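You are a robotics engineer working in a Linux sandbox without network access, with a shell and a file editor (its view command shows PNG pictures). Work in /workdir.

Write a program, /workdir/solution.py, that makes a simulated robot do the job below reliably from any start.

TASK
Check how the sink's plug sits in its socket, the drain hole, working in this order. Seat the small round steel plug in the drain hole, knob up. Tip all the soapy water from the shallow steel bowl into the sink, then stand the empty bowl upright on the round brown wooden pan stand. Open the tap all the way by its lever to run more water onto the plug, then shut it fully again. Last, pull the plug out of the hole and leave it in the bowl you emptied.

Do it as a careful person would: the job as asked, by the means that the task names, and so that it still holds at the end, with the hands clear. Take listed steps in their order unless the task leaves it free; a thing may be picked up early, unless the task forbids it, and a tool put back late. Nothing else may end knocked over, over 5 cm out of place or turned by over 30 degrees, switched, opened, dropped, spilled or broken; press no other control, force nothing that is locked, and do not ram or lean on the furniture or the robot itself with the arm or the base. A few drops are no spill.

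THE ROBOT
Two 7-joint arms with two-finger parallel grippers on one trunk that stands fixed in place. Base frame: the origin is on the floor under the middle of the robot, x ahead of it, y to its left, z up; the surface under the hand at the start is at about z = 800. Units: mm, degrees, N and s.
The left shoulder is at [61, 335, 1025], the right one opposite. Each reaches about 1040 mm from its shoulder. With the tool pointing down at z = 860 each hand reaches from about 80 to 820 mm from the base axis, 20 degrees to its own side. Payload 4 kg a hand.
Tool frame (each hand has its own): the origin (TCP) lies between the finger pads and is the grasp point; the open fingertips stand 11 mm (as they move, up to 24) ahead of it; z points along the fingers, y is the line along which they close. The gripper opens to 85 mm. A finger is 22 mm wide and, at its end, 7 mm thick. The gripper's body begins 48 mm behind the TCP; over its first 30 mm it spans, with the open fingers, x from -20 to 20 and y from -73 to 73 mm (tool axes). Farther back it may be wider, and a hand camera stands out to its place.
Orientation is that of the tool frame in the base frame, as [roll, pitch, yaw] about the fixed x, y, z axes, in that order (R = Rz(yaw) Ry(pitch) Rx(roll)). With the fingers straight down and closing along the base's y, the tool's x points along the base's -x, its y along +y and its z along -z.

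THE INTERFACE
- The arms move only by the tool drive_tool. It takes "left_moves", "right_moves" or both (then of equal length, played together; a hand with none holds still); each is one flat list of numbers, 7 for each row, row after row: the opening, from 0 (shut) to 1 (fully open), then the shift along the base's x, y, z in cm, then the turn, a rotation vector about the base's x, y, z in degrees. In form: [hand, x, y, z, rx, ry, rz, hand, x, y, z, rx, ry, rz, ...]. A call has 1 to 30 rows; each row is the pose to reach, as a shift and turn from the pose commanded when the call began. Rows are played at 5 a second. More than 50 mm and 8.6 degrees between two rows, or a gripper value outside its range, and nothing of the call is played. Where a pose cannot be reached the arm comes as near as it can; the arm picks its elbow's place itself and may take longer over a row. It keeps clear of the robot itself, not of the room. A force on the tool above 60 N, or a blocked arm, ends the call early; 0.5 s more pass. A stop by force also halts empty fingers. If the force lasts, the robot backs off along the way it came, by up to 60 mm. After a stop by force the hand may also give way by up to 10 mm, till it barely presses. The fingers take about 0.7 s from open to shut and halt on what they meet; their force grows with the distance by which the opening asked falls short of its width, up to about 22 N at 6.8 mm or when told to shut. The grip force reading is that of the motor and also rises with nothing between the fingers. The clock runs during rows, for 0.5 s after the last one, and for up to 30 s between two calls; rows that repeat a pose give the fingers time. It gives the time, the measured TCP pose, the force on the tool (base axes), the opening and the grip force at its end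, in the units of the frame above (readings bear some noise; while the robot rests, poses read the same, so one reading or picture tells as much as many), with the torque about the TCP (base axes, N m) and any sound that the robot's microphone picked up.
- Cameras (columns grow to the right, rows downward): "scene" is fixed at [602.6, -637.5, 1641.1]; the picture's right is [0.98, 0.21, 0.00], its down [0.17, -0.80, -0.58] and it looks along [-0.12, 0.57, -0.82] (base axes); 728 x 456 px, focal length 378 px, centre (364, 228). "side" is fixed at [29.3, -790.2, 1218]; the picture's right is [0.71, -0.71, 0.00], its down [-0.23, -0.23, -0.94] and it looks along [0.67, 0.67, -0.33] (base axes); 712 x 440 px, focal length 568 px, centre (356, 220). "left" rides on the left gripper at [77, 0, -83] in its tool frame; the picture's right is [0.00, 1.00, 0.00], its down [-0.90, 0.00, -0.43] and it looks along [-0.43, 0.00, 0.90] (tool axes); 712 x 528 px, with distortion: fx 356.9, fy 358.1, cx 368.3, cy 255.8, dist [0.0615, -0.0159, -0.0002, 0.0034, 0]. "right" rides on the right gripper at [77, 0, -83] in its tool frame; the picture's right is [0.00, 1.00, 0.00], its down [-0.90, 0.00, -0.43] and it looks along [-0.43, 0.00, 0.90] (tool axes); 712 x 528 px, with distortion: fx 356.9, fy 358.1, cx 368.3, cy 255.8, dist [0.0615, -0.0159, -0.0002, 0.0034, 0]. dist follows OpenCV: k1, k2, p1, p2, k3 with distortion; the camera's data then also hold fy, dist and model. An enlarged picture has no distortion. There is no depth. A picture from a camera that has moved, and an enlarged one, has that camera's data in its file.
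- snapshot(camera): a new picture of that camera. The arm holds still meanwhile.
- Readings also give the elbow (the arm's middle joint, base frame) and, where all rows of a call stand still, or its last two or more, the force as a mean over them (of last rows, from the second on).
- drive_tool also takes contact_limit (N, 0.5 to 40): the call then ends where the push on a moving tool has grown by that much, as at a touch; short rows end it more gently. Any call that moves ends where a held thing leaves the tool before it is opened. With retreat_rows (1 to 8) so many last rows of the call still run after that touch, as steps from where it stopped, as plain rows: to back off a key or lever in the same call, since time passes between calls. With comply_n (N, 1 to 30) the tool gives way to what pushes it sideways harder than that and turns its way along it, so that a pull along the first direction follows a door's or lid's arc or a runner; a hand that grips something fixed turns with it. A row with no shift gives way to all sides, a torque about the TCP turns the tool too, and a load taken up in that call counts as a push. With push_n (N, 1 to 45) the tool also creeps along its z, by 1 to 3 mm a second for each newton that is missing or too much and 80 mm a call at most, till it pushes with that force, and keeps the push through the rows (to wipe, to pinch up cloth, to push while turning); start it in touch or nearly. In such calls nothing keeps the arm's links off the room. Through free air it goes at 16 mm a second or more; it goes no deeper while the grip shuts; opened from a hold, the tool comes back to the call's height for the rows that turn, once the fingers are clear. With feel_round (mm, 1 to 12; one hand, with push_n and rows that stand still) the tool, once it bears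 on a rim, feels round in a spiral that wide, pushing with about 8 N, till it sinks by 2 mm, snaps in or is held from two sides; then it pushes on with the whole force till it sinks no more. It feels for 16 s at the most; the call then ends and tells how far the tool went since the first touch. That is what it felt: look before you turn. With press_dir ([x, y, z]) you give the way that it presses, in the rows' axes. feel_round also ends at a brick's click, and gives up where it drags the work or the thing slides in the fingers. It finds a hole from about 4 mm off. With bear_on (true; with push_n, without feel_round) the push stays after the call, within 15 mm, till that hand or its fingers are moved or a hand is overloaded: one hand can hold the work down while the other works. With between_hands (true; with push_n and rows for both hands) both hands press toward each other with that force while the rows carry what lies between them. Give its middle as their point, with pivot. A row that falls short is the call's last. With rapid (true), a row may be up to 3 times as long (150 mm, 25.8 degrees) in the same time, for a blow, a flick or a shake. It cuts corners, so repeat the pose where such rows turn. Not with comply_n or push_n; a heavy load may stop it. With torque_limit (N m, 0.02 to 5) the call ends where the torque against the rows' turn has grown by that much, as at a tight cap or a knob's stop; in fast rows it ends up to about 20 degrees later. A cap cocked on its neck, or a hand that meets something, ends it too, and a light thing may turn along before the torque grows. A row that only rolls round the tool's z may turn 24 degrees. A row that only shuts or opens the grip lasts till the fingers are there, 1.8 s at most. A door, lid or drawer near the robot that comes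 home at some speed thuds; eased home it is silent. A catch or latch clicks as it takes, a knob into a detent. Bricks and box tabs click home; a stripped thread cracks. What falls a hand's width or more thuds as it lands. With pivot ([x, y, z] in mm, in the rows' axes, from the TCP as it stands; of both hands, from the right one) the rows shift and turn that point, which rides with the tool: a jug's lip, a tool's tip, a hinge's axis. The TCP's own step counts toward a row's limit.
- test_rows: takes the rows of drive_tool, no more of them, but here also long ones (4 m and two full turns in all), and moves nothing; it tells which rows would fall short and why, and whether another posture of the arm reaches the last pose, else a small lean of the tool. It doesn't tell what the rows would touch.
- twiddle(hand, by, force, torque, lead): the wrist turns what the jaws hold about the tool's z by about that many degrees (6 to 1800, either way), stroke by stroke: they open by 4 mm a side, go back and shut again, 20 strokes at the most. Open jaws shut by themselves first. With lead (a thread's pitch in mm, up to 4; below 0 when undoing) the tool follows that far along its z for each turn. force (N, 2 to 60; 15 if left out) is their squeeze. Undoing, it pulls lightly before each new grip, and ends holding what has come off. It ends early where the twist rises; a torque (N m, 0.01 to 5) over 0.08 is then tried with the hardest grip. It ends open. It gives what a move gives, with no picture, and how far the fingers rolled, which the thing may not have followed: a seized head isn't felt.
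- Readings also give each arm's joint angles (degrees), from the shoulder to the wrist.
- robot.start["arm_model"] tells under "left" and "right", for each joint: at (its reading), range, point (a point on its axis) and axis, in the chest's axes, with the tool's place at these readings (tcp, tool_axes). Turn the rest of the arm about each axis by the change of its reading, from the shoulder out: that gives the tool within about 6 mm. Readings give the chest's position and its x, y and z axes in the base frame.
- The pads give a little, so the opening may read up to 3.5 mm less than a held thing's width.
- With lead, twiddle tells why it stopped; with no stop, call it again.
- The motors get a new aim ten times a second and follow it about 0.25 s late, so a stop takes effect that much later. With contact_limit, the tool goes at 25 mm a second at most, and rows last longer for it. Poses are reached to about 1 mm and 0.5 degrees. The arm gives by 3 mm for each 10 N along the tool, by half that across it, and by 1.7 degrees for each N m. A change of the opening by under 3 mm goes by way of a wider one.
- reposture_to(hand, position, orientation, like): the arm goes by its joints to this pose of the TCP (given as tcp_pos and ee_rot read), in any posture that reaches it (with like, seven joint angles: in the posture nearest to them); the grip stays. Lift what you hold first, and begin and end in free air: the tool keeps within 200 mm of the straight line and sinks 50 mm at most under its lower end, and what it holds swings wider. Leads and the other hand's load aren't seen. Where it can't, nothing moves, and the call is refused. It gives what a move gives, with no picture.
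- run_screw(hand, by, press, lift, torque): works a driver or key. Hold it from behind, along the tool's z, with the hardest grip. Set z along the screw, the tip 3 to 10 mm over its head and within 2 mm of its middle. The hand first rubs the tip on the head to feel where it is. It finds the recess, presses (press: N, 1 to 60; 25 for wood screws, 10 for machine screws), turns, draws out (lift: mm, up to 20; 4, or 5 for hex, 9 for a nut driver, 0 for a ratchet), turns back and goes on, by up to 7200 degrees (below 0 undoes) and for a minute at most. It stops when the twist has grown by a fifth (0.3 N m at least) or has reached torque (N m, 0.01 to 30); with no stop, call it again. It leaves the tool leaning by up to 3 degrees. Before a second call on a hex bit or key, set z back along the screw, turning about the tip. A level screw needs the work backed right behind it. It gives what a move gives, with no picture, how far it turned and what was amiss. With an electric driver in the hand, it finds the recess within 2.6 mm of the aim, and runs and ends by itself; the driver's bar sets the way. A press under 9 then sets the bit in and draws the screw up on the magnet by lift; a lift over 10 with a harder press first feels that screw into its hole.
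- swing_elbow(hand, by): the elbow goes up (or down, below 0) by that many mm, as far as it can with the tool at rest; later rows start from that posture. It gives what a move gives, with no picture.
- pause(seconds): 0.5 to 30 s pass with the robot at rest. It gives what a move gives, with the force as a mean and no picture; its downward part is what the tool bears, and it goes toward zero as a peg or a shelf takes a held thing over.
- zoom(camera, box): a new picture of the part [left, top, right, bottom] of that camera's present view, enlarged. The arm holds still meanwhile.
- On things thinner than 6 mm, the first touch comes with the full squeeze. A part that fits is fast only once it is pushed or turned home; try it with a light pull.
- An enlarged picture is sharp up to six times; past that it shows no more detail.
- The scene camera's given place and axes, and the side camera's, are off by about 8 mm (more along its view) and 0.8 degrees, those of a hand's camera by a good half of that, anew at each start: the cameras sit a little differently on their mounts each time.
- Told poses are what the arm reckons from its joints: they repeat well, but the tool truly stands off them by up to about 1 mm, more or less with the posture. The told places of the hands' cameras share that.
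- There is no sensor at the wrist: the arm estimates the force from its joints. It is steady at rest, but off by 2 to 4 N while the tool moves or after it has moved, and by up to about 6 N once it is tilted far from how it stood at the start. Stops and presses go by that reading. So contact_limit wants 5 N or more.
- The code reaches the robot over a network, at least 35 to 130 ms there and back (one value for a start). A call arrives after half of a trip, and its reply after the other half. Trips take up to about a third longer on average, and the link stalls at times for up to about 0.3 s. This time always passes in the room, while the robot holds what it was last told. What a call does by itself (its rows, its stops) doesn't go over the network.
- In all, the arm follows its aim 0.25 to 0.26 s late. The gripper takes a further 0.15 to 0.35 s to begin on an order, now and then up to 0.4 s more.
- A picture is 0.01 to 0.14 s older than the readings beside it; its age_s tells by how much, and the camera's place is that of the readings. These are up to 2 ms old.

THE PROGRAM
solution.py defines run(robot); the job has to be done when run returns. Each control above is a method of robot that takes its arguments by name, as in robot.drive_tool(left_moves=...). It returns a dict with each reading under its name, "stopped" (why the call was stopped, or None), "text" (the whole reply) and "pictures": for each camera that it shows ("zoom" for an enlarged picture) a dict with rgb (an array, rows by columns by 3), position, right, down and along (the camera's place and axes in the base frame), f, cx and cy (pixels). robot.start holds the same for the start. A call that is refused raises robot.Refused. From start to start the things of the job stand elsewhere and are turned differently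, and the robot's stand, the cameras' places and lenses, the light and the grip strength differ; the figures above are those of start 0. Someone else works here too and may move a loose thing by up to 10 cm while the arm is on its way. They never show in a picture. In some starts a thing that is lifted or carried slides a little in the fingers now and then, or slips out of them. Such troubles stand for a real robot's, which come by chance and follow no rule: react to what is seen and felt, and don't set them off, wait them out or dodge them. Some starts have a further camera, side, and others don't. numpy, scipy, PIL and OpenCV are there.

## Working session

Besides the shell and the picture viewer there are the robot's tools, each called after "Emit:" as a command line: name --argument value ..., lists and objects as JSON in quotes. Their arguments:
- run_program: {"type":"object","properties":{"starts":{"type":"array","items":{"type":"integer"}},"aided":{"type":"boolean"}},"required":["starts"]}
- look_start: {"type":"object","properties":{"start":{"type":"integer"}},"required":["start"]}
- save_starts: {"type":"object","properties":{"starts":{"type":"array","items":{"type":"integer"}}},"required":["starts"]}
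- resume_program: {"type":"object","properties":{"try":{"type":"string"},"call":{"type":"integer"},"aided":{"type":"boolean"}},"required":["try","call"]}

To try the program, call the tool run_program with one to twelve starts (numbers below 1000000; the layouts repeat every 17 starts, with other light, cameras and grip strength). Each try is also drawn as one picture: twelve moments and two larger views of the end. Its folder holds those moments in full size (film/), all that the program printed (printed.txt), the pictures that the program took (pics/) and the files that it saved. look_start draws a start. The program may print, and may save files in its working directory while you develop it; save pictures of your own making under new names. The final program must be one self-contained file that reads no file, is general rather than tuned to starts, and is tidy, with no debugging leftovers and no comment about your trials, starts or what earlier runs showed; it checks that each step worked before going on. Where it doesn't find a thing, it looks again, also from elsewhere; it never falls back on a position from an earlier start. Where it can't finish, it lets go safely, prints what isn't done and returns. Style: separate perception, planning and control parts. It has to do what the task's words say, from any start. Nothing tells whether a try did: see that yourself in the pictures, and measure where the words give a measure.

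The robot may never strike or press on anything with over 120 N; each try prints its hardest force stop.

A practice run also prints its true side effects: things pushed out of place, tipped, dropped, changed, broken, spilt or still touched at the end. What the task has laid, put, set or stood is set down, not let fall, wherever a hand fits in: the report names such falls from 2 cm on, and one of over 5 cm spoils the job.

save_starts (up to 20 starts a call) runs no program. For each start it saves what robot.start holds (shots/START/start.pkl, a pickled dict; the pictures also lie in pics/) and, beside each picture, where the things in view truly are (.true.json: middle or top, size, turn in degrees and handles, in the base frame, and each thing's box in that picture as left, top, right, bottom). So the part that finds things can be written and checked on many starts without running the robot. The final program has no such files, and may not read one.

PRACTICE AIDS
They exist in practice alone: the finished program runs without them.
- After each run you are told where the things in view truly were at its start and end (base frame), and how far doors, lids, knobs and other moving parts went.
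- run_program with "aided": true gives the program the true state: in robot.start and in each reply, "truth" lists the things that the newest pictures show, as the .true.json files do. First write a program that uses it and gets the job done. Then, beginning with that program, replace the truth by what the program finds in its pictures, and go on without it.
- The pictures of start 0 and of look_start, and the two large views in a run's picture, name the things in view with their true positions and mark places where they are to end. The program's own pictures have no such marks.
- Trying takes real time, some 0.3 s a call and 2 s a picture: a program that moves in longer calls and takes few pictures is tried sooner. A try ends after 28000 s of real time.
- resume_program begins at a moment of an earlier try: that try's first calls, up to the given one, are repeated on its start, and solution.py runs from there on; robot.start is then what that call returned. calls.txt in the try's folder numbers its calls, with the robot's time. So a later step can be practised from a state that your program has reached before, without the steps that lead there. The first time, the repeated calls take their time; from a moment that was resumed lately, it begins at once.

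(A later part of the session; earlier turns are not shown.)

```bash
cd /workdir; cat src/0_head.py src/1_see.py
```

```text
"""Sink plug check: seat the plug, tip the bowl out, run the tap, put the plug in the bowl.

Parts: geometry helpers, perception (pictures -> places), planning (places -> poses that
the arms can follow), control (poses -> robot calls) and the job itself.
Lengths are in mm and angles in degrees, in the robot's base frame unless said otherwise.
"""
import copy
from dataclasses import dataclass
from itertools import chain, cycle

import cv2
import numpy as np
from scipy.optimize import least_squares
from scipy.spatial.transform import Rotation

# ======================================================================================
# Sizes of the things
# ======================================================================================

COUNTER_Z = 800.0                       # nominal height; the sink survey refines it

# The sink with its tap, in the sink's frame: origin on the drain, x towards the wall.
SINK_DEPTH = 170.0
SINK_RIM = (255.0, 268.0)               # half sizes of the outer edge
BASIN_MIDDLE_X, BASIN_HALF = -34.0, (185.0, 229.0)
DRAIN_RING_R, DRAIN_FLANGE_R = 28.5, 45.5
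LEVER_PIVOT = np.array([205.0, -46.0, 222.0])
LEVER_HANDLE = np.array([205.0, -65.0, 306.0])
LEVER_SPLAY = 3.5                       # the rod leans away from the spout by this angle
LEVER_TRAVEL = 40.0
SPOUT_OUTLET = np.array([15.0, 0.0, 390.0])
SPOUT_ARC_R, SPOUT_ARC_Z = 95.0, 422.0
COUNTER_FRONT_X, BACK_WALL_X, SIDE_WALL_Y = -335.0, 273.0, 487.0
SHELF_CORNER = np.array([80.0, -490.0, 690.0])
NEXT_COUNTER = ((-540.0, 70.0), (-680.0, 330.0))    # beyond each y, things may stand this tall

PLUG_R, PLUG_TOP_R, PLUG_H = 33.5, 27.0, 9.0
KNOB_R, KNOB_Z = 10.0, 22.5
BOWL_R, BOWL_FOOT_R, BOWL_H, BOWL_FLOOR = 82.0, 72.0, 59.0, 4.0
BOWL_FLARE = 8.0
STAND_R, STAND_H = 72.0, 13.0
BOTTLE_R, BOTTLE_H = 46.0, 225.0

HANDS = ("left", "right")
FULL_OPENING = 85.0
UP = np.array([0.0, 0.0, 1.0])


class Trouble(Exception):
    """A step cannot be done or did not work."""


# ======================================================================================
# Geometry helpers
# ======================================================================================

def turn(x=0.0, y=0.0, z=0.0):
    """Rotation matrix of a rotation vector."""
    return cv2.Rodrigues(np.radians([float(x), float(y), float(z)]))[0]


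def turn_between(a, b):
    """Rotation vector that takes orientation a to orientation b."""
    return Rotation.from_matrix(b @ a.T).as_rotvec(degrees=True)


def length(v):
    return float(np.linalg.norm(v))


def flat_distance(a, b):
    return length((np.asarray(a) - b)[:2])


@dataclass(frozen=True, eq=False)
class Pose:
    p: np.ndarray
    R: np.ndarray

    def __matmul__(self, other):
        return Pose(self.to_world(other.p), self.R @ other.R)

    def to_world(self, points):
        return np.asarray(points, float) @ self.R.T + self.p

    def to_local(self, points):
        return (np.asarray(points, float) - self.p) @ self.R

    def shifted(self, shift):
        return Pose(self.p + shift, self.R)

    def raised(self, height):
        return self.shifted(UP * height)

    def turned(self, rotation, pivot):
        return Pose(pivot + rotation @ (self.p - pivot), rotation @ self.R)

    def towards(self, other, share):
        return Pose(self.p + (other.p - self.p) * share,
                    turn(*(turn_between(self.R, other.R) * share)) @ self.R)


# ======================================================================================
# Perception
# ======================================================================================

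def small_pose(numbers):
    """Pose of three shifts and a rotation vector."""
    return Pose(np.array(numbers[:3], float), turn(*numbers[3:6]))


def sink_pose(numbers):
    """The sink's frame from the drain's place and a yaw."""
    return Pose(np.array(numbers[:3], float), turn(z=numbers[3]))


NO_SHIFT = small_pose(np.zeros(6))
CLOSE_VIEW = 520.0                      # from farther off, steel is not told from steel


class View:
    """A picture with its camera. A hand's picture also knows where the fingers hide the room."""

    def __init__(self, picture, mount=NO_SHIFT, tool=None, width=None):
        rgb = np.asarray(picture["rgb"], np.float32)
        self.told = Pose(np.array(picture["position"], float),
                         np.array([picture[axis] for axis in ("right", "down", "along")], float).T)
        self.camera = self.told @ mount
        self.focal = np.array([picture["f"], picture.get("fy") or picture["f"]], float)
        self.centre = np.array([picture["cx"], picture["cy"]], float)
        self.distortion = np.array(picture.get("dist", np.zeros(5)), float)
        self.size = np.array(rgb.shape[1::-1])
        floor = 0.1 * float(np.mean(rgb)) + 3.0
        self.bright = np.log(cv2.GaussianBlur(rgb.mean(axis=2), (0, 0), 0.8) + floor)
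        smooth = np.log(cv2.GaussianBlur(rgb, (0, 0), 2.0) + floor)
        self.warm = 3.0 * (smooth[..., 0] - 0.5 * (smooth[..., 1] + smooth[..., 2]))
        gx, gy = (cv2.Sobel(self.bright, cv2.CV_32F, *order) / 8.0 for order in ((1, 0), (0, 1)))
        self.lines = np.dstack([gx * gx - gy * gy, 2.0 * gx * gy]) / (gx * gx + gy * gy + 0.02 ** 2)[..., None]
        self.tool, self.clear = tool, np.ones(rgb.shape[:2], np.uint8)
        if tool is not None:
            self._hide_fingers(width)

    def hide(self, corners):
        """Leave out what lies behind the hull of these points."""
        cv2.fillConvexPoly(self.clear, cv2.convexHull(self.pixels(corners).astype(np.int32)), 0)

    def _hide_fingers(self, width):
        inner, tip = width / 2.0 - 2.0, 26.0 - 13.0 * (width / 85.0) ** 2
        pad = [(x, y, z) for x in (-13, 13) for y in (inner, inner + 12) for z in (tip, tip - 40)]
        link = [(x, y, tip - 36) for x in (-14, 14) for y in (inner, inner + 18)]
        link += [(x, y, -60) for x in (-21, 19) for y in (min(inner, 12), inner / 3.5 + 64)]
        for side in (-1, 1):
            for corners in (pad, link):
                self.hide(self.tool.to_world(np.array(corners) * [1, side, 1]))

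    def mounted(self, error):
        """This view, with the error in its camera's mounting taken out."""
        view = copy.copy(self)
        view.camera = self.told @ error
        return view

    def unmasked(self):
        view = copy.copy(self)
        view.clear = np.ones_like(self.clear)
        return view

    def pixels(self, points):
        local = self.camera.to_local(points)
        depth = np.maximum(local[..., 2], 1.0)
        x, y = np.clip(local[..., 0] / depth, -1.6, 1.6), np.clip(local[..., 1] / depth, -1.6, 1.6)
        k1, k2, p1, p2, k3 = self.distortion
        r2 = np.minimum(x * x + y * y, 2.0)
        radial = 1.0 + r2 * (k1 + r2 * (k2 + r2 * k3))
        bent = np.stack([x * radial + 2 * p1 * x * y + p2 * (r2 + 2 * x * x),
                         y * radial + 2 * p2 * x * y + p1 * (r2 + 2 * y * y)], axis=-1)
        return np.where(local[..., 2:] > 1.0, bent * self.focal + self.centre, -1.0)

    @staticmethod
    def sample(layer, pixels):
        table = pixels.astype(np.float32).reshape(-1, pixels.shape[-2], 2)
        return cv2.remap(layer, table, None, cv2.INTER_LINEAR).reshape(pixels.shape[:-1])

    def shows(self, pixels):
        inside = np.all((pixels >= 2.0) & (pixels <= self.size - 3.0), axis=-1)
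        return inside & (self.sample(self.clear, pixels) > 0)

    def values(self, layer, points):
        """A layer's values at those of the points that are in view."""
        pixels = self.pixels(points)
        return self.sample(layer, pixels)[self.shows(pixels)]


@dataclass(frozen=True)
class Outline:
    """Points on a thing's edge, each with the edge's direction and that towards its brighter side.

    The layer says what makes the edge: a step in "bright" or "warm", or "lines" of either sign.
    """
    points: np.ndarray
    along: np.ndarray
    inward: np.ndarray
    layer: str = "bright"

    def at(self, pose):
        return Outline(pose.to_world(self.points), self.along @ pose.R.T, self.inward @ pose.R.T, self.layer)


def circle(radius, z, count, bright_inside=True, layer="bright"):
    angles = np.linspace(0.0, 2.0 * np.pi, count, endpoint=False)
    outward = np.c_[np.cos(angles), np.sin(angles), np.zeros(count)]
    return Outline(radius * outward + UP * z, np.cross(UP, outward), -outward if bright_inside else outward, layer)


def straight_edges(edges, layer="bright"):
    """An outline of edges given as start, end, direction towards the bright side, number of points."""
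    rows = [[point, np.subtract(end, start) / length(np.subtract(end, start)), inward]
            for start, end, inward, count in edges for point in np.linspace(start, end, count)]
    return Outline(*np.array(rows, float).transpose(1, 0, 2), layer)


def rim_outline():
    (x, y), z, corner = SINK_RIM, SINK_DEPTH + 1.0, 22.0
    return straight_edges([([-x, corner - y, z], [-x, y - corner, z], [1, 0, 0], 40),
                           ([corner - x, y, z], [x - corner, y, z], [0, -1, 0], 40),
                           ([corner - x, -y, z], [x - corner, -y, z], [0, 1, 0], 40)])


def fingers_outline():
    """The tips of the fully open fingers, in the tool frame."""
    y = FULL_OPENING / 2.0
    return straight_edges([edge for s in (-1, 1) for edge in (
        ([7.0, s * y, 10.5], [-8.0, s * y, 10.5], [0, 0, 1], 10),
        ([10.0, s * (y + 2), 8.5], [10.0, s * (y + 5), 8.5], [0, 0, 1], 6),
        ([-11.0, s * y, 6.0], [-11.0, s * y, -17.0], [-1, 0, 0], 10))])


FINGERS_OUTLINE = fingers_outline()
RIM_OUTLINE = rim_outline()
DRAIN_OUTLINE = circle(DRAIN_RING_R, 0.0, 36, bright_inside=False)
FLANGE_OUTLINE = circle(DRAIN_FLANGE_R, 0.0, 60, bright_inside=False)
BOWL_OUTLINE = circle(BOWL_R + 0.5, BOWL_H, 90, layer="lines")

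# A shape is the outlines by which a thing is known.
PLUG_TOP_SHAPE = (circle(KNOB_R + 1.0, KNOB_Z, 24, layer="lines"), circle(PLUG_TOP_R, PLUG_H, 36, layer="lines"))
PLUG_SHAPE = (PLUG_TOP_SHAPE[0], circle(PLUG_R, PLUG_H / 2.0, 48, layer="lines"))
PLUG_ON_DARK_SHAPE = (*PLUG_SHAPE, circle(PLUG_R, PLUG_H / 2.0, 48))
BOWL_SHAPE = (BOWL_OUTLINE, circle(BOWL_R + 0.5, BOWL_H, 45))
STAND_SHAPE = (circle(STAND_R, STAND_H / 2.0, 72, layer="warm"),)
STREAM_SHAPE = (straight_edges([([0.0, 0.0, 50.0], [0.0, 0.0, 330.0], [1, 0, 0], 60)], layer="lines"),)


def edge_votes(view, outline, shifts, blur):
    """For each shift of an outline: how many of its points lie on an edge, and how many are in view.

    The edge may be off by about the blur (mm).
    """
    if outline.layer == "lines":
        distance = np.min(np.linalg.norm(shifts + outline.points.mean(axis=0) - view.camera.p, axis=1))
        spread = max(0.45 * blur * view.focal[0] / distance, 0.6)
        field = cv2.GaussianBlur(view.lines * view.clear[..., None], (0, 0), spread)
        field /= np.linalg.norm(field, axis=2, keepdims=True) + 0.06
    votes, seen = [], []
    for part in np.array_split(shifts, len(shifts) // 4000 + 1):
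        points = outline.points + part[:, None]
        inside, outside = (view.pixels(points + sign * blur * outline.inward) for sign in (1, -1))
        visible = view.shows(inside) & view.shows(outside)
        if outline.layer == "lines":
            middle, (dx, dy) = (inside + outside) / 2.0, np.moveaxis(inside - outside, -1, 0)
            vote = (view.sample(field[..., 0], middle) * (dx * dx - dy * dy)
                    + view.sample(field[..., 1], middle) * 2.0 * dx * dy) / (dx * dx + dy * dy + 1e-9)
            vote = vote * np.abs(vote)
        else:
            layer = getattr(view, outline.layer)
            step = view.sample(layer, inside) - view.sample(layer, outside)
            vote = step / (np.abs(step) + 0.15)
        votes.append(np.sum(visible * vote, axis=1))
        seen.append(visible.sum(axis=1))
    return np.concatenate(votes), np.concatenate(seen)


def trace_edges(view, outline, reach):
    """Look for the edge within reach (mm) of each point. Gives the points in view, and of
    these the edge's pixel, the direction across the edge and whether there is one."""
    middle = view.pixels(outline.points)
    along = view.pixels(outline.points + outline.along) - middle
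    inward = view.pixels(outline.points + outline.inward) - middle
    across = along[:, ::-1] * [1, -1] / (np.linalg.norm(along, axis=1, keepdims=True) + 1e-9)
    scale = np.sum(across * inward, axis=1)
    across *= np.sign(scale)[:, None]
    span = np.maximum(np.abs(scale) * reach, 2.5)
    steps = np.linspace(-1.0, 1.0, 41) * span[:, None]
    line = middle[:, None] + steps[..., None] * across[:, None]
    slope = view.sample(view.bright, line + across[:, None]) - view.sample(view.bright, line - across[:, None])
    if outline.layer == "lines":
        slope = np.abs(slope)
    visible = view.shows(line).all(axis=1)
    best = np.argmax(slope, axis=1)
    rows = np.arange(len(best))
    found = (best > 0) & (best < 40) & (slope[rows, best] > 0.03)
    return visible, line[rows, best], across, found


def fit_outlines(scene_of, guess, spread, reaches, start=None):
    """Fit numbers so that outlines lie on the pictures' edges.

    scene_of turns the numbers into (view, outline) pairs; spread is how far each number may
    be from its guess. Gives the numbers, and for each pair the points on an edge and in view.
    """
    guess, spread = np.array(guess, float), np.array(spread, float)
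    numbers = guess if start is None else start
    for reach in reaches:
        traces = [trace_edges(view, outline, reach) for view, outline in scene_of(numbers)]

        def gaps(trial):
            return [np.sum((view.pixels(outline.points) - edge) * across, axis=1)[visible & found]
                    for (view, outline), (visible, edge, across, found) in zip(scene_of(trial), traces)]

        def misfit(trial):
            gap, softness = np.concatenate(gaps(trial)), max(0.25 * reach, 0.7)
            return np.r_[np.sign(gap) * softness * np.sqrt(np.log1p((gap / softness) ** 2)),
                         2.0 * (trial - guess) / spread]

        numbers = least_squares(misfit, numbers, x_scale=spread, max_nfev=15).x
    return numbers, [(int(np.sum(np.abs(gap) < 2.0)), int(trace[0].sum())) for gap, trace in zip(gaps(numbers), traces)]


def grid(xs, ys, z):
    return np.array([[x, y, z] for x in xs for y in ys], float)


def search(views, shape, shifts, blur, least_seen):
    """How well a shape fits at each shift, 0 to 1, over all the views.

    Points that are hidden count against it once less than the share least_seen is in view.
    """
    votes, seen = np.sum([edge_votes(view, outline, shifts, blur) for view in views for outline in shape], axis=0)
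    return votes / np.maximum(seen, least_seen * sum(len(outline.points) for outline in shape))


def rough_sink(views):
    """The drain's place to about a centimetre, or None."""
    xs, ys = np.arange(400.0, 900.0, 4.0), np.arange(-240.0, 240.0, 4.0)
    shifts = grid(xs, ys, COUNTER_Z - SINK_DEPTH)
    rim = search(views, [RIM_OUTLINE], shifts, 10.0, 0.5 * len(views))
    drain = np.mean([cv2.dilate(search([view], [DRAIN_OUTLINE], shifts, 4.5, 1.0).reshape(len(xs), -1),
                                np.ones((5, 5))).ravel() for view in views], axis=0)
    best = np.argmax(rim + drain)
    return shifts[best] if rim[best] > 0.5 and drain[best] > 0.3 else None


def survey_sink(views, finger_views, rough):
    """The sink's frame and the mounting error of each hand's camera; None if the pictures disagree.

    views are (hand, view) pairs; finger_views are such pairs with the open fingers before the basin.
    """
    def mounts_of(numbers):
        return {hand: small_pose(numbers[4 + 6 * k:]) for k, hand in enumerate(HANDS)}

    def scene_of(numbers, fingers=()):
        sink, mounts = sink_pose(numbers), mounts_of(numbers)
        outlines = RIM_OUTLINE.at(sink), DRAIN_OUTLINE.at(sink)
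        return ([(view.mounted(mounts[hand]), outline) for hand, view in views for outline in outlines]
                + [(view.mounted(mounts[hand]), FINGERS_OUTLINE.at(view.tool)) for hand, view in fingers])

    guess = np.r_[rough, np.zeros(13)]
    spread = [20.0, 20.0, 4.0, 2.0] + [4.0, 4.0, 8.0, 0.5, 0.5, 0.5] * 2
    fingers = [(hand, view.unmasked()) for hand, view in finger_views]
    numbers, _ = fit_outlines(scene_of, guess, spread, (16.0, 9.0, 5.0))
    numbers, support = fit_outlines(lambda trial: scene_of(trial, fingers), guess, spread, (5.0, 3.0, 2.0), numbers)
    on_edge, seen = np.sum(support, axis=0)
    return (sink_pose(numbers), mounts_of(numbers)) if on_edge > 0.65 * seen else None


def in_basin(sink, places, margin=0.0):
    from_middle = np.abs(sink.to_local(places)[..., :2] - [BASIN_MIDDLE_X, 0.0])
    return np.all(from_middle < np.array(BASIN_HALF) - margin, axis=-1)


def counter_places(sink, step):
    """Places on the counter around the basin."""
    places = sink.to_world(grid(np.arange(COUNTER_FRONT_X, BACK_WALL_X, step),
                                np.arange(-640.0, SIDE_WALL_Y, step), SINK_DEPTH))
    return places[~in_basin(sink, places)]


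def basin_places(sink, step, radius):
    """Places on the basin's floor for a thing of this radius."""
    places = places_around(sink.p, 240.0, step)
    return places[in_basin(sink, places, radius + 4.0)]


def places_around(middle, reach, step):
    offsets = np.arange(-reach, reach + 0.1, step)
    return middle + grid(offsets, offsets, 0.0)


def find_round(view, shape, places, step, least_fit, least_seen=0.5):
    """The foot of a round thing that stands level at one of these places, or None."""
    fits = search([view], shape, places, step, least_seen)
    best, best_fit = None, least_fit
    for _ in range(4):
        rough = places[np.argmax(fits)]
        fits = np.where(np.linalg.norm(places - rough, axis=1) < 4.0 * step, -1.0, fits)
        near = places_around(rough, 1.5 * step, 0.15 * step)
        fine = search([view], shape, near, 0.45 * step, least_seen)
        if fine.max() > best_fit:
            weight = np.maximum(fine - fine.max() + 0.04, 0.0)
            best, best_fit = weight @ near / weight.sum(), fine.max()
    return best


def plug_on_counter(view, sink, bowl):
    places = counter_places(sink, 4.0)
    if bowl is not None:
        places = places[np.linalg.norm((places - bowl)[:, :2], axis=1) > BOWL_R]
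    return find_round(view, PLUG_ON_DARK_SHAPE, places, 4.0, 0.56)


def bare_ring(view, sink):
    """The points of the drain's black ring that show, and their share; None if the drain is hidden."""
    ring = circle(DRAIN_RING_R - 5.0, 0.0, 36).at(sink).points
    ring = ring[view.shows(view.pixels(ring))]
    floor = view.values(view.bright, circle(DRAIN_FLANGE_R + 10.0, 0.0, 36).at(sink).points)
    if len(ring) < 24 or len(floor) < 12:
        return None
    dark = np.median(floor) - view.values(view.bright, ring) > 0.68
    return ring[dark], float(dark.mean())


def drain_state(view, sink):
    """The drain is open if a good part of its black ring shows; else it is covered, or hidden from this view."""
    bare = bare_ring(view, sink)
    return "hidden" if bare is None else "open" if bare[1] > 0.3 else "covered"


def plug_in_basin(view, sink):
    """The plug's foot on the basin's floor, or None. It cannot lie where the drain's ring shows."""
    places, bare = basin_places(sink, 3.0, PLUG_R), bare_ring(view, sink)
    if bare is None:
        places = places[np.linalg.norm(places - sink.p, axis=1) > 30.0]
    else:
        places = places[np.sum(np.linalg.norm(places[:, None] - bare[0], axis=2) < PLUG_R - 4.0, axis=1) < 4]
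    return find_round(view, PLUG_SHAPE, places, 3.0, 0.5)


def plug_in_bowl(view, bowl):
    return find_round(view, PLUG_SHAPE, places_around(bowl + UP * BOWL_FLOOR, 39.0, 3.0), 3.0, 0.48)


def plug_on_drain(view, sink):
    """The plug's foot if it lies on or by the drain, dry or under water; else None."""
    if drain_state(view, sink) != "covered":
        return None
    return find_round(view, PLUG_TOP_SHAPE, places_around(sink.p, 30.0, 2.0), 2.0, 0.42)


def is_close(view, place):
    return length(view.camera.p - place) < CLOSE_VIEW


def plug_anywhere(view, sink, bowl):
    """The plug's foot on the counter or, as far as this view is close enough, on steel; else None."""
    plug = None
    if is_close(view, sink.p):
        plug = plug_on_drain(view, sink)
        plug = plug_in_basin(view, sink) if plug is None else plug
    if plug is None and bowl is not None and length(view.camera.p - bowl) < CLOSE_VIEW - 150.0:
        plug = plug_in_bowl(view, bowl)
    return plug_on_counter(view, sink, bowl) if plug is None else plug


def drain_middle(view, sink):
    """The middle of the drain's flange as this view has it."""
    flat, [(on_edge, seen)] = fit_outlines(
        lambda xy: [(view, FLANGE_OUTLINE.at(small_pose([*xy, sink.p[2], 0.0, 0.0, 0.0])))],
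        sink.p[:2], [3.0, 3.0], (4.0, 2.5, 1.5))
    return np.r_[flat, sink.p[2]] if on_edge > max(0.6 * seen, 20) else sink.p


def bowl_places(sink, stand):
    """Where the bowl may stand: on the counter, on the stand or in the basin."""
    places = counter_places(sink, 5.0)
    if stand is not None:
        places[np.linalg.norm((places - stand)[:, :2], axis=1) < STAND_R, 2] += STAND_H
    return np.vstack([places, basin_places(sink, 5.0, BOWL_FOOT_R)])


def bowl_at(view, places):
    return find_round(view, BOWL_SHAPE, places, 5.0, 0.58)


def stand_at(view, places, least_seen=0.5):
    """The stand's foot: a disc that is somewhat warmer in colour, all over, than the counter around it."""
    stand = find_round(view, STAND_SHAPE, places, 5.0, 0.48, least_seen)
    if stand is None:
        return None
    top = view.values(view.warm, np.vstack([circle(r, STAND_H, 40).points for r in (30.0, 48.0, 62.0)]) + stand)
    around = view.values(view.warm, circle(STAND_R + 14.0, 0.0, 60).points + stand)
    if min(len(top), len(around)) < 10:
        return None
    warmth = top - np.median(around)
    return stand if np.mean((warmth > 0.12) & (warmth < 1.1)) > 0.75 else None


def stand_beside_bowl(view, sink, bowl):
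    """The stand's foot if part of it shows beside the bowl; None if the bowl covers it."""
    view.hide(np.vstack([circle(BOWL_R + 4.0, BOWL_H, 24).points, circle(BOWL_FOOT_R + 4.0, 0.0, 24).points]) + bowl)
    places = counter_places(sink, 5.0)
    return stand_at(view, places[np.linalg.norm((places - bowl)[:, :2], axis=1) < 160.0], least_seen=0.25)


def bottle_on_counter(view, sink):
    """The foot of the red bottle, the one tall thing by the sink, or None.

    Seen from above, it covers the counter from its foot outwards.
    """
    places = counter_places(sink, 5.0)
    pixels = view.pixels(places[:, None])
    red = places[(view.shows(pixels) & (view.sample(view.warm, pixels) > 2.8))[:, 0]]
    if len(red) < 40:
        return None
    away = (red - view.camera.p) * [1, 1, 0]
    ranges = np.linalg.norm(away, axis=1)
    front = ranges < np.sort(ranges)[10] + 20.0
    return red[front].mean(axis=0) + 20.0 * away[front].mean(axis=0) / ranges[front].mean()


def stream_fit(view, sink):
    """How clearly a stream of water runs down from the spout, 0 to 1."""
    places = places_around(sink.to_world(SPOUT_OUTLET * [1, 1, 0]), 9.0, 1.5)
    return float(search([view], STREAM_SHAPE, places, 2.5, 0.4).max())
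```

```bash
cd /workdir; cat src/2_plan.py src/3_control.py
```

```text
# ======================================================================================
# Planning
# ======================================================================================

KNOB_IN_TOOL = np.array([-4.0, 0.0, 16.0])      # where the knob lies between the pads
PLUG_LEAN = 36.0
BOWL_LEAN = 30.0                        # puts the pads' diagonal upright on the bowl's wall
LEVER_LEAN = 52.0
POUR_TILT = 100.0
POUR_PLACES = (-55.0, -40.0, -20.0, -70.0)     # along the basin's edge
CARRY_HEIGHT = 25.0                     # things are carried low, so that a slip does no harm
STAND_CLEARANCE = 45.0                  # leaves room for a bowl that has slid down in the fingers
LIFT_HEIGHT = 16.0
BOWL_LIFT = 14.0                        # from much higher, a full bowl that slides down sloshes over
SAFE_MARGIN = 5.0                       # a way with less room than this is not chosen
SWING_MARGIN = 15.0                     # the same for moves by the joints
AMPLE_MARGIN = 30.0                     # more room than this is no better
GOOD_ENOUGH = 52.0                      # a rating at which the search for a better way ends
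SWIVELS = (0.0, 30.0, -30.0, 60.0, -60.0)
ELBOW_SLACK = 20.0                      # the robot picks the elbow's place itself, about this near to the model's
STRAIGHT_WRIST = 18.0                   # with the wrist bent less than this, the elbow strays farther
UPRIGHT_ARM = 4.0                       # with the upper arm this near to upright, the shoulder's angles are a toss-up
START_LIFTS = (0.0, 80.0, -60.0, 160.0)     # a way then begins higher or lower

# The hand as spheres in the tool frame: x, y, z, radius.
HAND_SPHERES = np.array(
    [[0, 0, z, 39] for z in (-105, -140, -175, -210, -245)]
    + [[0, 0, -309, 58], [0, 0, -70, 24], [84, 0, -96, 19], [55, 0, -113, 12], [-38, 0, -100, 27]]
    + [[x, s * y, z, r] for s in (-1, 1)
       for x, y, z, r in ((60, 27, -149, 23), (0, 50, -64, 20), (0, 40, -28, 16), (0, 26, 2, 13))],
    float)
# For each sphere of the upper arm, the forearm and the hand: how much it goes along with the elbow.
ELBOW_SHARE = np.r_[np.linspace(0.0, 1.0, 8)[1:], np.linspace(1.0, 0.0, 7)[1:], np.zeros(len(HAND_SPHERES))]


def hand_axes(heading, lean):
    """Fingers leaning from straight down towards a heading, the camera on the upper side."""
    return turn(z=heading) @ turn(y=-lean) @ np.diag([1.0, -1.0, -1.0])


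def bearing(v):
    return float(np.degrees(np.arctan2(v[1], v[0])))


def knob_grip(plug_foot, heading):
    axes = hand_axes(heading, PLUG_LEAN)
    return Pose(plug_foot + UP * KNOB_Z - axes @ KNOB_IN_TOOL, axes)


def plug_way(plug_foot, heading, slant):
    """The way down to the knob: far, near, just above, there. A slant way ducks under the spout."""
    grip, back = knob_grip(plug_foot, heading), -slant * turn(z=heading)[:, 0]
    return [grip.shifted(85.0 * back + 205.0 * UP), grip.shifted(35.0 * back + 70.0 * UP), grip.raised(25.0), grip]


def rim_grip(side, sag=0.0):
    """The tool in the frame of a bowl: origin in the rim's middle, x the way it will pour.

    A lifted bowl sags in the fingers; the hand makes up for that.
    """
    return Pose(np.array([-2.0, -side * (BOWL_R - 6.0), -22.0]),
                turn(x=side * (BOWL_FLARE + sag)) @ hand_axes(0.0, BOWL_LEAN))


def bowl_grip(bowl_foot, heading, side, sag=0.0):
    return bowl_frame(bowl_foot + UP * BOWL_H, heading) @ rim_grip(side, sag)


def bowl_way(bowl_foot, heading, side, slant):
    """The way down to the bowl's wall: far, near, just above, there. A slant way ducks under the spout."""
    grip, back = bowl_grip(bowl_foot, heading, side), -slant * turn(z=heading)[:, 0]
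    return [grip.shifted(100.0 * back + 195.0 * UP), grip.shifted(30.0 * back + 100.0 * UP), grip.raised(60.0), grip]


def bowl_frame(rim_middle, heading):
    return Pose(np.asarray(rim_middle, float), turn(z=heading))


def bowl_under(tool, side, sag):
    """The foot of the bowl that the tool holds."""
    return tool.to_world(rim_grip(side, sag).to_local(-UP * BOWL_H))


def pour_way(sink, side, x, sag):
    """Tool poses that tip the bowl over the basin's edge, at x along it.

    As long as it is full the bowl stays low over the counter, where it has not far to fall.
    """
    edge = np.array([x, side * BASIN_HALF[1], SINK_DEPTH])
    level = bowl_frame(edge + [0.0, side * 25.0, BOWL_LIFT + BOWL_H], -90.0 * side)
    return [sink @ level.turned(turn(x=side * POUR_TILT * share), edge).shifted(
        share * np.array([0.0, -side * 25.0, 20.0])) @ rim_grip(side, sag) for share in np.linspace(0.0, 1.0, 7)]


def way_out_of_basin(sink, side, foot):
    """Places for the bowl's foot that lead from the basin's floor to above its edge, clear of the spout."""
    return [foot + UP * 40.0] + [sink.to_world([-80.0, side * 110.0, z]) for z in (40.0, SINK_DEPTH + CARRY_HEIGHT)]


def past_the_spout(sink, side, start):
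    """Tool poses that lead round the front of the spout to this side of the basin."""
    _, y, z = sink.to_local(start.p)
    return [Pose(sink.to_world([-120.0, across, max(z, SINK_DEPTH + 60.0)]), start.R) for across in (y, side * 150.0)]


def way_into_bowl(start, bowl_foot, heading):
    """Tool poses that take the held plug over the bowl's rim: beside it, above its middle, on its floor."""
    grip = knob_grip(bowl_foot + UP * BOWL_FLOOR, heading)
    above = grip.raised(BOWL_H + CARRY_HEIGHT)
    away = (start.p - above.p) * [1, 1, 0]
    if length(away) > BOWL_R:
        away *= (BOWL_R + PLUG_R + 20.0) / length(away)
    return [above.shifted(away), above, grip]


def bowl_place(sink, stand):
    """Where the bowl's foot goes on the stand: in the middle, unless the rim would meet the wall."""
    place = sink.to_local(stand) + UP * STAND_H
    place[0] = min(place[0], BACK_WALL_X - BOWL_R - 5.0)
    return sink.to_world(place)


def lever_grip(sink, heading, angle):
    """The tool holding the lever's rod when the lever is opened by this angle."""
    axes = turn(x=LEVER_SPLAY) @ hand_axes(heading, LEVER_LEAN)
    shut = Pose(LEVER_HANDLE - 6.0 * axes[:, 2], axes)
    return sink @ shut.turned(turn(y=-angle), LEVER_PIVOT)


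def camera_over(place, height, heading, lean=25.0):
    """The tool pose whose camera looks at a place from this height."""
    axes = hand_axes(heading, lean)
    sight = axes @ np.array([-0.43, 0.0, 0.90])
    camera = np.asarray(place, float) + sight * height / sight[2]
    return Pose(camera - axes @ np.array([77.0, 0.0, -83.0]), axes)


def subdivide(start, waypoints, step, angle):
    """Poses along straight lines through the waypoints, at most step and angle apart."""
    poses = []
    for goal in waypoints:
        count = int(np.ceil(max(length(goal.p - start.p) / step,
                                length(turn_between(start.R, goal.R)) / angle, 1e-6)))
        poses += [start.towards(goal, k / count) for k in range(1, count + 1)]
        start = goal
    return poses


class Kinematics:
    """An arm's joints, from the model that the robot gives."""

    REACH_UNIT = 300.0                  # mm that weigh as much as a radian
    LIMIT_ZONE = 16.0                   # this near to a joint's limit, the robot moves the others instead
    UPPER_ARM_TILT, UPPER_ARM_ROLL, ELBOW, WRIST_BEND = 1, 2, 3, 5

    def __init__(self, start, hand):
        model = start["arm_model"][hand]
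        chest = Pose(np.array(start["chest position"], float), np.array(start["chest axes"], float).T)
        self.home = np.array(model["at"], float)
        self.low, self.high = np.array(model["range"], float).T
        self.points = chest.to_world(model["point"])
        axes = np.array(model["axis"], float) @ chest.R.T
        self.axes = axes / np.linalg.norm(axes, axis=1, keepdims=True)
        self.tool = chest @ Pose(np.array(model["tcp"], float), np.array(model["tool_axes"], float).T)
        self.shoulder = self.points[1]

    def forward(self, joints):
        """The tool's pose, with a point on each joint's axis and the axes."""
        R, p, points, axes = np.eye(3), np.zeros(3), [], []
        for point, axis, angle in zip(self.points, self.axes, joints - self.home):
            points.append(R @ point + p)
            axes.append(R @ axis)
            step = turn(*(axis * angle))
            p, R = p + R @ (point - step @ point), R @ step
        return Pose(p, R) @ self.tool, np.array(points), np.array(axes)

    def solve(self, joints, goal, rounds, fixed=None):
        """Joints for a pose by least motion, as the robot picks them; None if out of reach."""
        for _ in range(rounds):
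            tool, points, axes = self.forward(joints)
            error = np.r_[(goal.p - tool.p) / self.REACH_UNIT, np.radians(turn_between(tool.R, goal.R))]
            if length(error) < 2e-3:
                return joints
            jacobian = np.vstack([np.cross(axes, tool.p - points).T / self.REACH_UNIT, axes.T])
            ease = np.where(np.arange(len(joints)) == fixed, 0.0, 1.0)
            change = self._least_motion(jacobian, ease, error)
            tight = np.where(change > 0.0, self.high - joints, joints - self.low) < self.LIMIT_ZONE
            if tight.any():
                change = self._least_motion(jacobian, np.where(tight, 0.03, 1.0) * ease, error)
            joints = np.clip(joints + change * min(1.0, 20.0 / (np.abs(change).max() + 1e-9)), self.low, self.high)
        return None

    @staticmethod
    def _least_motion(jacobian, ease, error):
        eased = jacobian * ease
        return np.degrees(eased.T @ np.linalg.solve(eased @ jacobian.T + 1e-4 * np.eye(6), error))

    def follow(self, joints, poses):
        """The postures along a row of close poses; None if one is out of reach."""
        postures = []
        for pose in poses:
            joints = self.solve(joints, pose, 6)
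            if joints is None:
                return None
            postures.append(joints)
        return postures

    def posture(self, goal, swivel):
        """Joints for a pose with the elbow up and swung aside by this roll of the upper arm."""
        for roll in (0.0, 110.0, -110.0):
            seed = np.array([0.8 * swivel, 25.0, swivel, 95.0, 0.0, 55.0, roll])
            joints = self.solve(seed, goal, 25, fixed=self.UPPER_ARM_ROLL)
            if joints is not None:
                return joints
        return None

    def joint_room(self, joints):
        """Degrees to the nearest joint limit or the stretched elbow."""
        return min(np.min(joints - self.low), np.min(self.high - joints), joints[self.ELBOW] - 15.0)

    def spheres(self, joints):
        tool, points, _ = self.forward(joints)
        shoulder, elbow, wrist = points[1], points[self.ELBOW], points[self.WRIST_BEND]
        return np.vstack([np.c_[np.linspace(shoulder, elbow, 8)[1:], np.linspace(54.0, 72.0, 7)],
                          np.c_[np.linspace(elbow, wrist, 7)[1:], np.linspace(64.0, 50.0, 6)],
                          np.c_[tool.to_world(HAND_SPHERES[:, :3]), HAND_SPHERES[:, 3]]])


class Room:
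    """What an arm must keep clear of: counter, basin, walls, shelf, tap and loose things."""

    def __init__(self, sink):
        self.sink = sink
        self.loose = {}
        arc = np.linspace(0.0, np.pi, 21)
        column_x = LEVER_PIVOT[0]
        self.tap = np.vstack([
            [[column_x, 0.0, z, 24.0] for z in np.arange(SINK_DEPTH, 265.0, 15.0)],
            [[column_x, 0.0, z, 13.0] for z in np.arange(270.0, SPOUT_ARC_Z, 15.0)],
            [[column_x + SPOUT_ARC_R * (np.cos(a) - 1), 0.0, SPOUT_ARC_Z + SPOUT_ARC_R * np.sin(a), 13.0]
             for a in arc],
            [[SPOUT_OUTLET[0], 0.0, z, 14.0] for z in np.arange(SPOUT_OUTLET[2], SPOUT_ARC_Z, 12.0)]])

    def put(self, name, foot, radius, height, hollow=False):
        """Note an upright round thing that stands in the way."""
        self.loose[name] = (np.asarray(foot, float), radius, height, hollow)

    def remove(self, name):
        self.loose.pop(name, None)

    def clearances(self, spheres, other_arm, ignore=()):
        """The gap between each sphere and the nearest obstacle."""
        centres, radii = spheres[:, :3], spheres[:, 3]
        local = self.sink.to_local(centres)
        x, y, z = local.T
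        corner = 50.0
        outside = np.abs(np.c_[x - BASIN_MIDDLE_X, y]) - (np.array(BASIN_HALF) - 10.0 - corner)
        to_basin_wall = corner - np.linalg.norm(np.maximum(outside, 0.0), axis=1)
        beside = np.maximum(np.maximum(to_basin_wall, COUNTER_FRONT_X - x), 0.0)
        above = z - SINK_DEPTH
        gaps = [np.where(beside > 0, np.hypot(beside, np.maximum(above, 0.0)), above), z,
                BACK_WALL_X - x, SIDE_WALL_Y - y,
                np.linalg.norm(np.maximum((local - SHELF_CORNER) * [-1, 1, -1], 0.0), axis=1),
                *(np.hypot(np.maximum(y - edge, 0.0), np.maximum(above - tall, 0.0)) for edge, tall in NEXT_COUNTER),
                self._to_spheres(local, self.tap), self._to_spheres(centres, other_arm) - 20.0]
        for name, (foot, radius, height, hollow) in self.loose.items():
            if name not in ignore:
                out = np.linalg.norm((centres - foot)[:, :2], axis=1) - radius
                out = np.abs(out) if hollow else np.maximum(out, 0.0)
                gaps.append(np.hypot(out, np.maximum(centres[:, 2] - foot[2] - height, 0.0)))
        return np.min(gaps, axis=0) - radii

    @staticmethod
    def _to_spheres(points, spheres):
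        return np.min(np.linalg.norm(points[:, None] - spheres[:, :3], axis=2) - spheres[:, 3], axis=1)


class Planner:
    """Rehearses an arm's ways on its model, and picks the one with the most room."""

    def __init__(self, arms, room):
        self.arms, self.room = arms, room
        self.last_start, self.bad_starts = None, []

    def note_dead_end(self):
        """The way that was last set out on did not work out; others are preferred from now on."""
        if self.last_start is not None:
            self.bad_starts.append(self.last_start)

    def rate(self, arm, waypoints, ignore=(), swing=None, least=SAFE_MARGIN):
        """How much room a way has, around the arm and in its joints; -inf if it is unsafe.

        It begins where the arm is. With swing, the arm gets to the first waypoint by moving its
        joints straight to these angles.
        """
        model, swung, start = arm.model, [], arm.pose
        if swing is not None:
            swung, start, waypoints = list(np.linspace(arm.joints, swing, 20)), waypoints[0], waypoints[1:]
        led = model.follow(arm.joints if swing is None else swing, [start, *subdivide(start, waypoints, 30.0, 7.0)])
        if led is None:
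            return -np.inf
        straightness = np.maximum(1.0 - np.abs(np.array(led)[1:, model.WRIST_BEND]) / STRAIGHT_WRIST, 0.0)
        straying = ELBOW_SLACK + np.minimum(12.0 * np.cumsum(np.r_[0.0, straightness]), 35.0)
        slack = np.outer(np.r_[np.zeros(len(swung)), straying], ELBOW_SHARE)

        other = next(a for a in self.arms.values() if a is not arm)
        obstacle = other.model.spheres(other.joints)
        gaps = np.array([self.room.clearances(model.spheres(q), obstacle, () if k < len(swung) else ignore)
                         for k, q in enumerate(swung + led)])
        joint_room = np.array([2.0 * model.joint_room(q) for q in swung + led])
        margins = np.minimum(np.min(gaps - slack, axis=1), joint_room)
        needed = np.r_[np.full(len(swung), SWING_MARGIN), np.full(len(led), least)]
        if np.any(margins < np.minimum(needed, margins[0] - 1.0)):
            return -np.inf
        comfort = np.minimum(np.min(gaps - 2.0 * slack, axis=1), np.minimum(joint_room, AMPLE_MARGIN))
        return float(comfort[1:].min() + comfort.mean() - 15.0 * straightness.max(initial=0.0))

    def is_clear(self, arm, waypoints, ignore=()):
        return np.isfinite(self.rate(arm, waypoints, ignore, least=0.0))

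    def choose(self, arm, options, way_of, ignore=()):
        """The option whose way, from where the tool is, has the most room. Earlier ones are preferred."""
        return self._best([(0.5 * rank, option) for rank, option in enumerate(options)],
                          lambda option: self.rate(arm, way_of(option), ignore))

    def choose_with_posture(self, arm, options, way_of, ignore=()):
        """Likewise, with the pose and the joint angles in which to begin the way."""
        starts = {}

        def rate(choice):
            first, *rest = way_of(choice[0])
            for lift in START_LIFTS if rest else START_LIFTS[:1]:
                start = first.raised(lift)
                joints = arm.model.posture(start, choice[1])
                if joints is None:
                    return -np.inf
                if abs(joints[arm.model.UPPER_ARM_TILT]) >= UPRIGHT_ARM:
                    break
            starts[choice] = start, joints
            dead_ends = sum(np.abs(joints - bad).max() < 10.0 for bad in self.bad_starts)
            return self.rate(arm, [start, *rest], ignore, joints) - 20.0 * dead_ends

        choice = self._best([(0.5 * rank + abs(swivel) / 20.0, (option, swivel))
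                             for rank, option in enumerate(options) for swivel in SWIVELS], rate)
        self.last_start = starts[choice][1]
        return choice[0], *starts[choice]

    @staticmethod
    def _best(priced_options, rate):
        best, best_score = None, -np.inf
        for price, option in sorted(priced_options, key=lambda entry: entry[0]):
            if best_score >= GOOD_ENOUGH - price:
                break
            score = rate(option) - price
            if score > best_score:
                best, best_score = option, score
        if best is None:
            raise Trouble("the arm has no safe way there")
        return best


def headings_near(heading, spread=135.0, step=15.0):
    offsets = sorted(np.arange(-spread, spread + 1.0, step), key=abs)
    return [heading + offset for offset in offsets]


# ======================================================================================
# Control
# ======================================================================================

ROWS_PER_SECOND, MAX_ROWS = 5, 30
JOINT_SPEED = 42.0                      # faster than this, the robot swings the elbow as it likes
SWING_STEP = 28.0                       # longer moves by the joints do not keep to a straight course


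class Link:
    """The robot, with its latest readings."""

    def __init__(self, robot):
        self.robot = robot
        self.readings = dict(robot.start)

    def call(self, tool, **arguments):
        try:
            reply = getattr(self.robot, tool)(**arguments)
        except self.robot.Refused as refusal:
            raise Trouble(f"{tool} was refused: {refusal}") from refusal
        self.readings.update(reply)
        return reply


class Arm:
    """Smooth moves, guarded moves, the grip and the camera of one arm."""

    def __init__(self, link, hand):
        self.link, self.hand = link, hand
        self.side = 1.0 if hand == "left" else -1.0
        self.model = Kinematics(link.robot.start, hand)
        self.opening = min(self.width, FULL_OPENING)
        self.mount = NO_SHIFT

    def _read(self, name):
        return np.array(self.link.readings[f"{self.hand}_{name}"], float)

    @property
    def pose(self):
        return Pose(self._read("tcp_pos"),
                    Rotation.from_euler("xyz", self._read("ee_rot"), degrees=True).as_matrix())

    @property
    def joints(self):
        return self._read("joint angles")

    @property
    def width(self):
        return float(self._read("grip_width"))

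    def look(self):
        picture = self.link.call("snapshot", camera=self.hand)["pictures"][self.hand]
        return View(picture, self.mount, self.pose, self.width)

    def weigh(self, seconds=1.0):
        """The downward force on the resting tool."""
        self.link.call("pause", seconds=seconds)
        return -float(self._read("wrist_force")[2])

    def play(self, poses, **options):
        """One row for each pose. Returns why the robot stopped early, or None."""
        for first in range(0, len(poses), MAX_ROWS):
            start, rows = self.pose, []
            for pose in poses[first:first + MAX_ROWS]:
                rows += [self.opening / FULL_OPENING, *((pose.p - start.p) / 10.0), *turn_between(start.R, pose.R)]
            reply = self.link.call("drive_tool", **{f"{self.hand}_moves": [float(v) for v in rows]}, **options)
            if reply["stopped"]:
                return reply["stopped"]
        return None

    def glide(self, waypoints, speed, turn_rate):
        """Move through waypoints, easing in and out. Returns why it stopped early, or None."""
        poses = [self.pose, *subdivide(self.pose, waypoints, 15.0, 3.5)]
        spans = np.array([max(length(b.p - a.p) / speed, length(turn_between(a.R, b.R)) / turn_rate, 1e-3)
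                          for a, b in zip(poses, poses[1:])])
        postures = self.model.follow(self.joints, poses)
        if postures is not None:
            spans = np.maximum(spans, np.abs(np.diff(postures, axis=0)).max(axis=1) / JOINT_SPEED)
        marks = np.r_[0.0, np.cumsum(spans)]
        count = max(2, int(np.ceil(marks[-1] * ROWS_PER_SECOND * np.pi / 2.0)))
        legs = int(np.ceil(count / (MAX_ROWS - 1)))
        eased = (1.0 - np.cos(np.linspace(0.0, np.pi, int(np.ceil(count / legs)) + 1)[1:])) / 2.0
        for leg in range(legs):
            rows = []
            for moment in marks[-1] * (leg + eased) / legs:
                k = min(int(np.searchsorted(marks, moment)), len(spans)) - 1
                rows.append(poses[k].towards(poses[k + 1], (moment - marks[k]) / spans[k]))
            stopped = self.play(rows + rows[-1:])
            if stopped:
                return stopped
        return None

    def press(self, waypoints, force):
        """Creep through waypoints until something pushes back. True if it was stopped."""
        return self.play(subdivide(self.pose, waypoints, 3.5, 2.0), contact_limit=force) is not None

    def grip(self, opening):
        self.opening = opening
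        self.play([self.pose])

    def swing(self, pose, joints):
        """Go to a pose along a straight course of the joints. Returns why it stopped early, or None."""
        count = int(np.ceil(max(np.abs(joints - self.joints).max(), 1.0) / SWING_STEP))
        postures = np.linspace(self.joints, joints, count + 1)[1:]
        for posture, goal in zip(postures, [self.model.forward(q)[0] for q in postures[:-1]] + [pose]):
            angles = Rotation.from_matrix(goal.R).as_euler("xyz", degrees=True)
            stopped = self.link.call("reposture_to", hand=self.hand, position=goal.p.tolist(),
                                     orientation=angles.tolist(), like=posture.tolist())["stopped"]
            if stopped:
                return stopped
        return None
```

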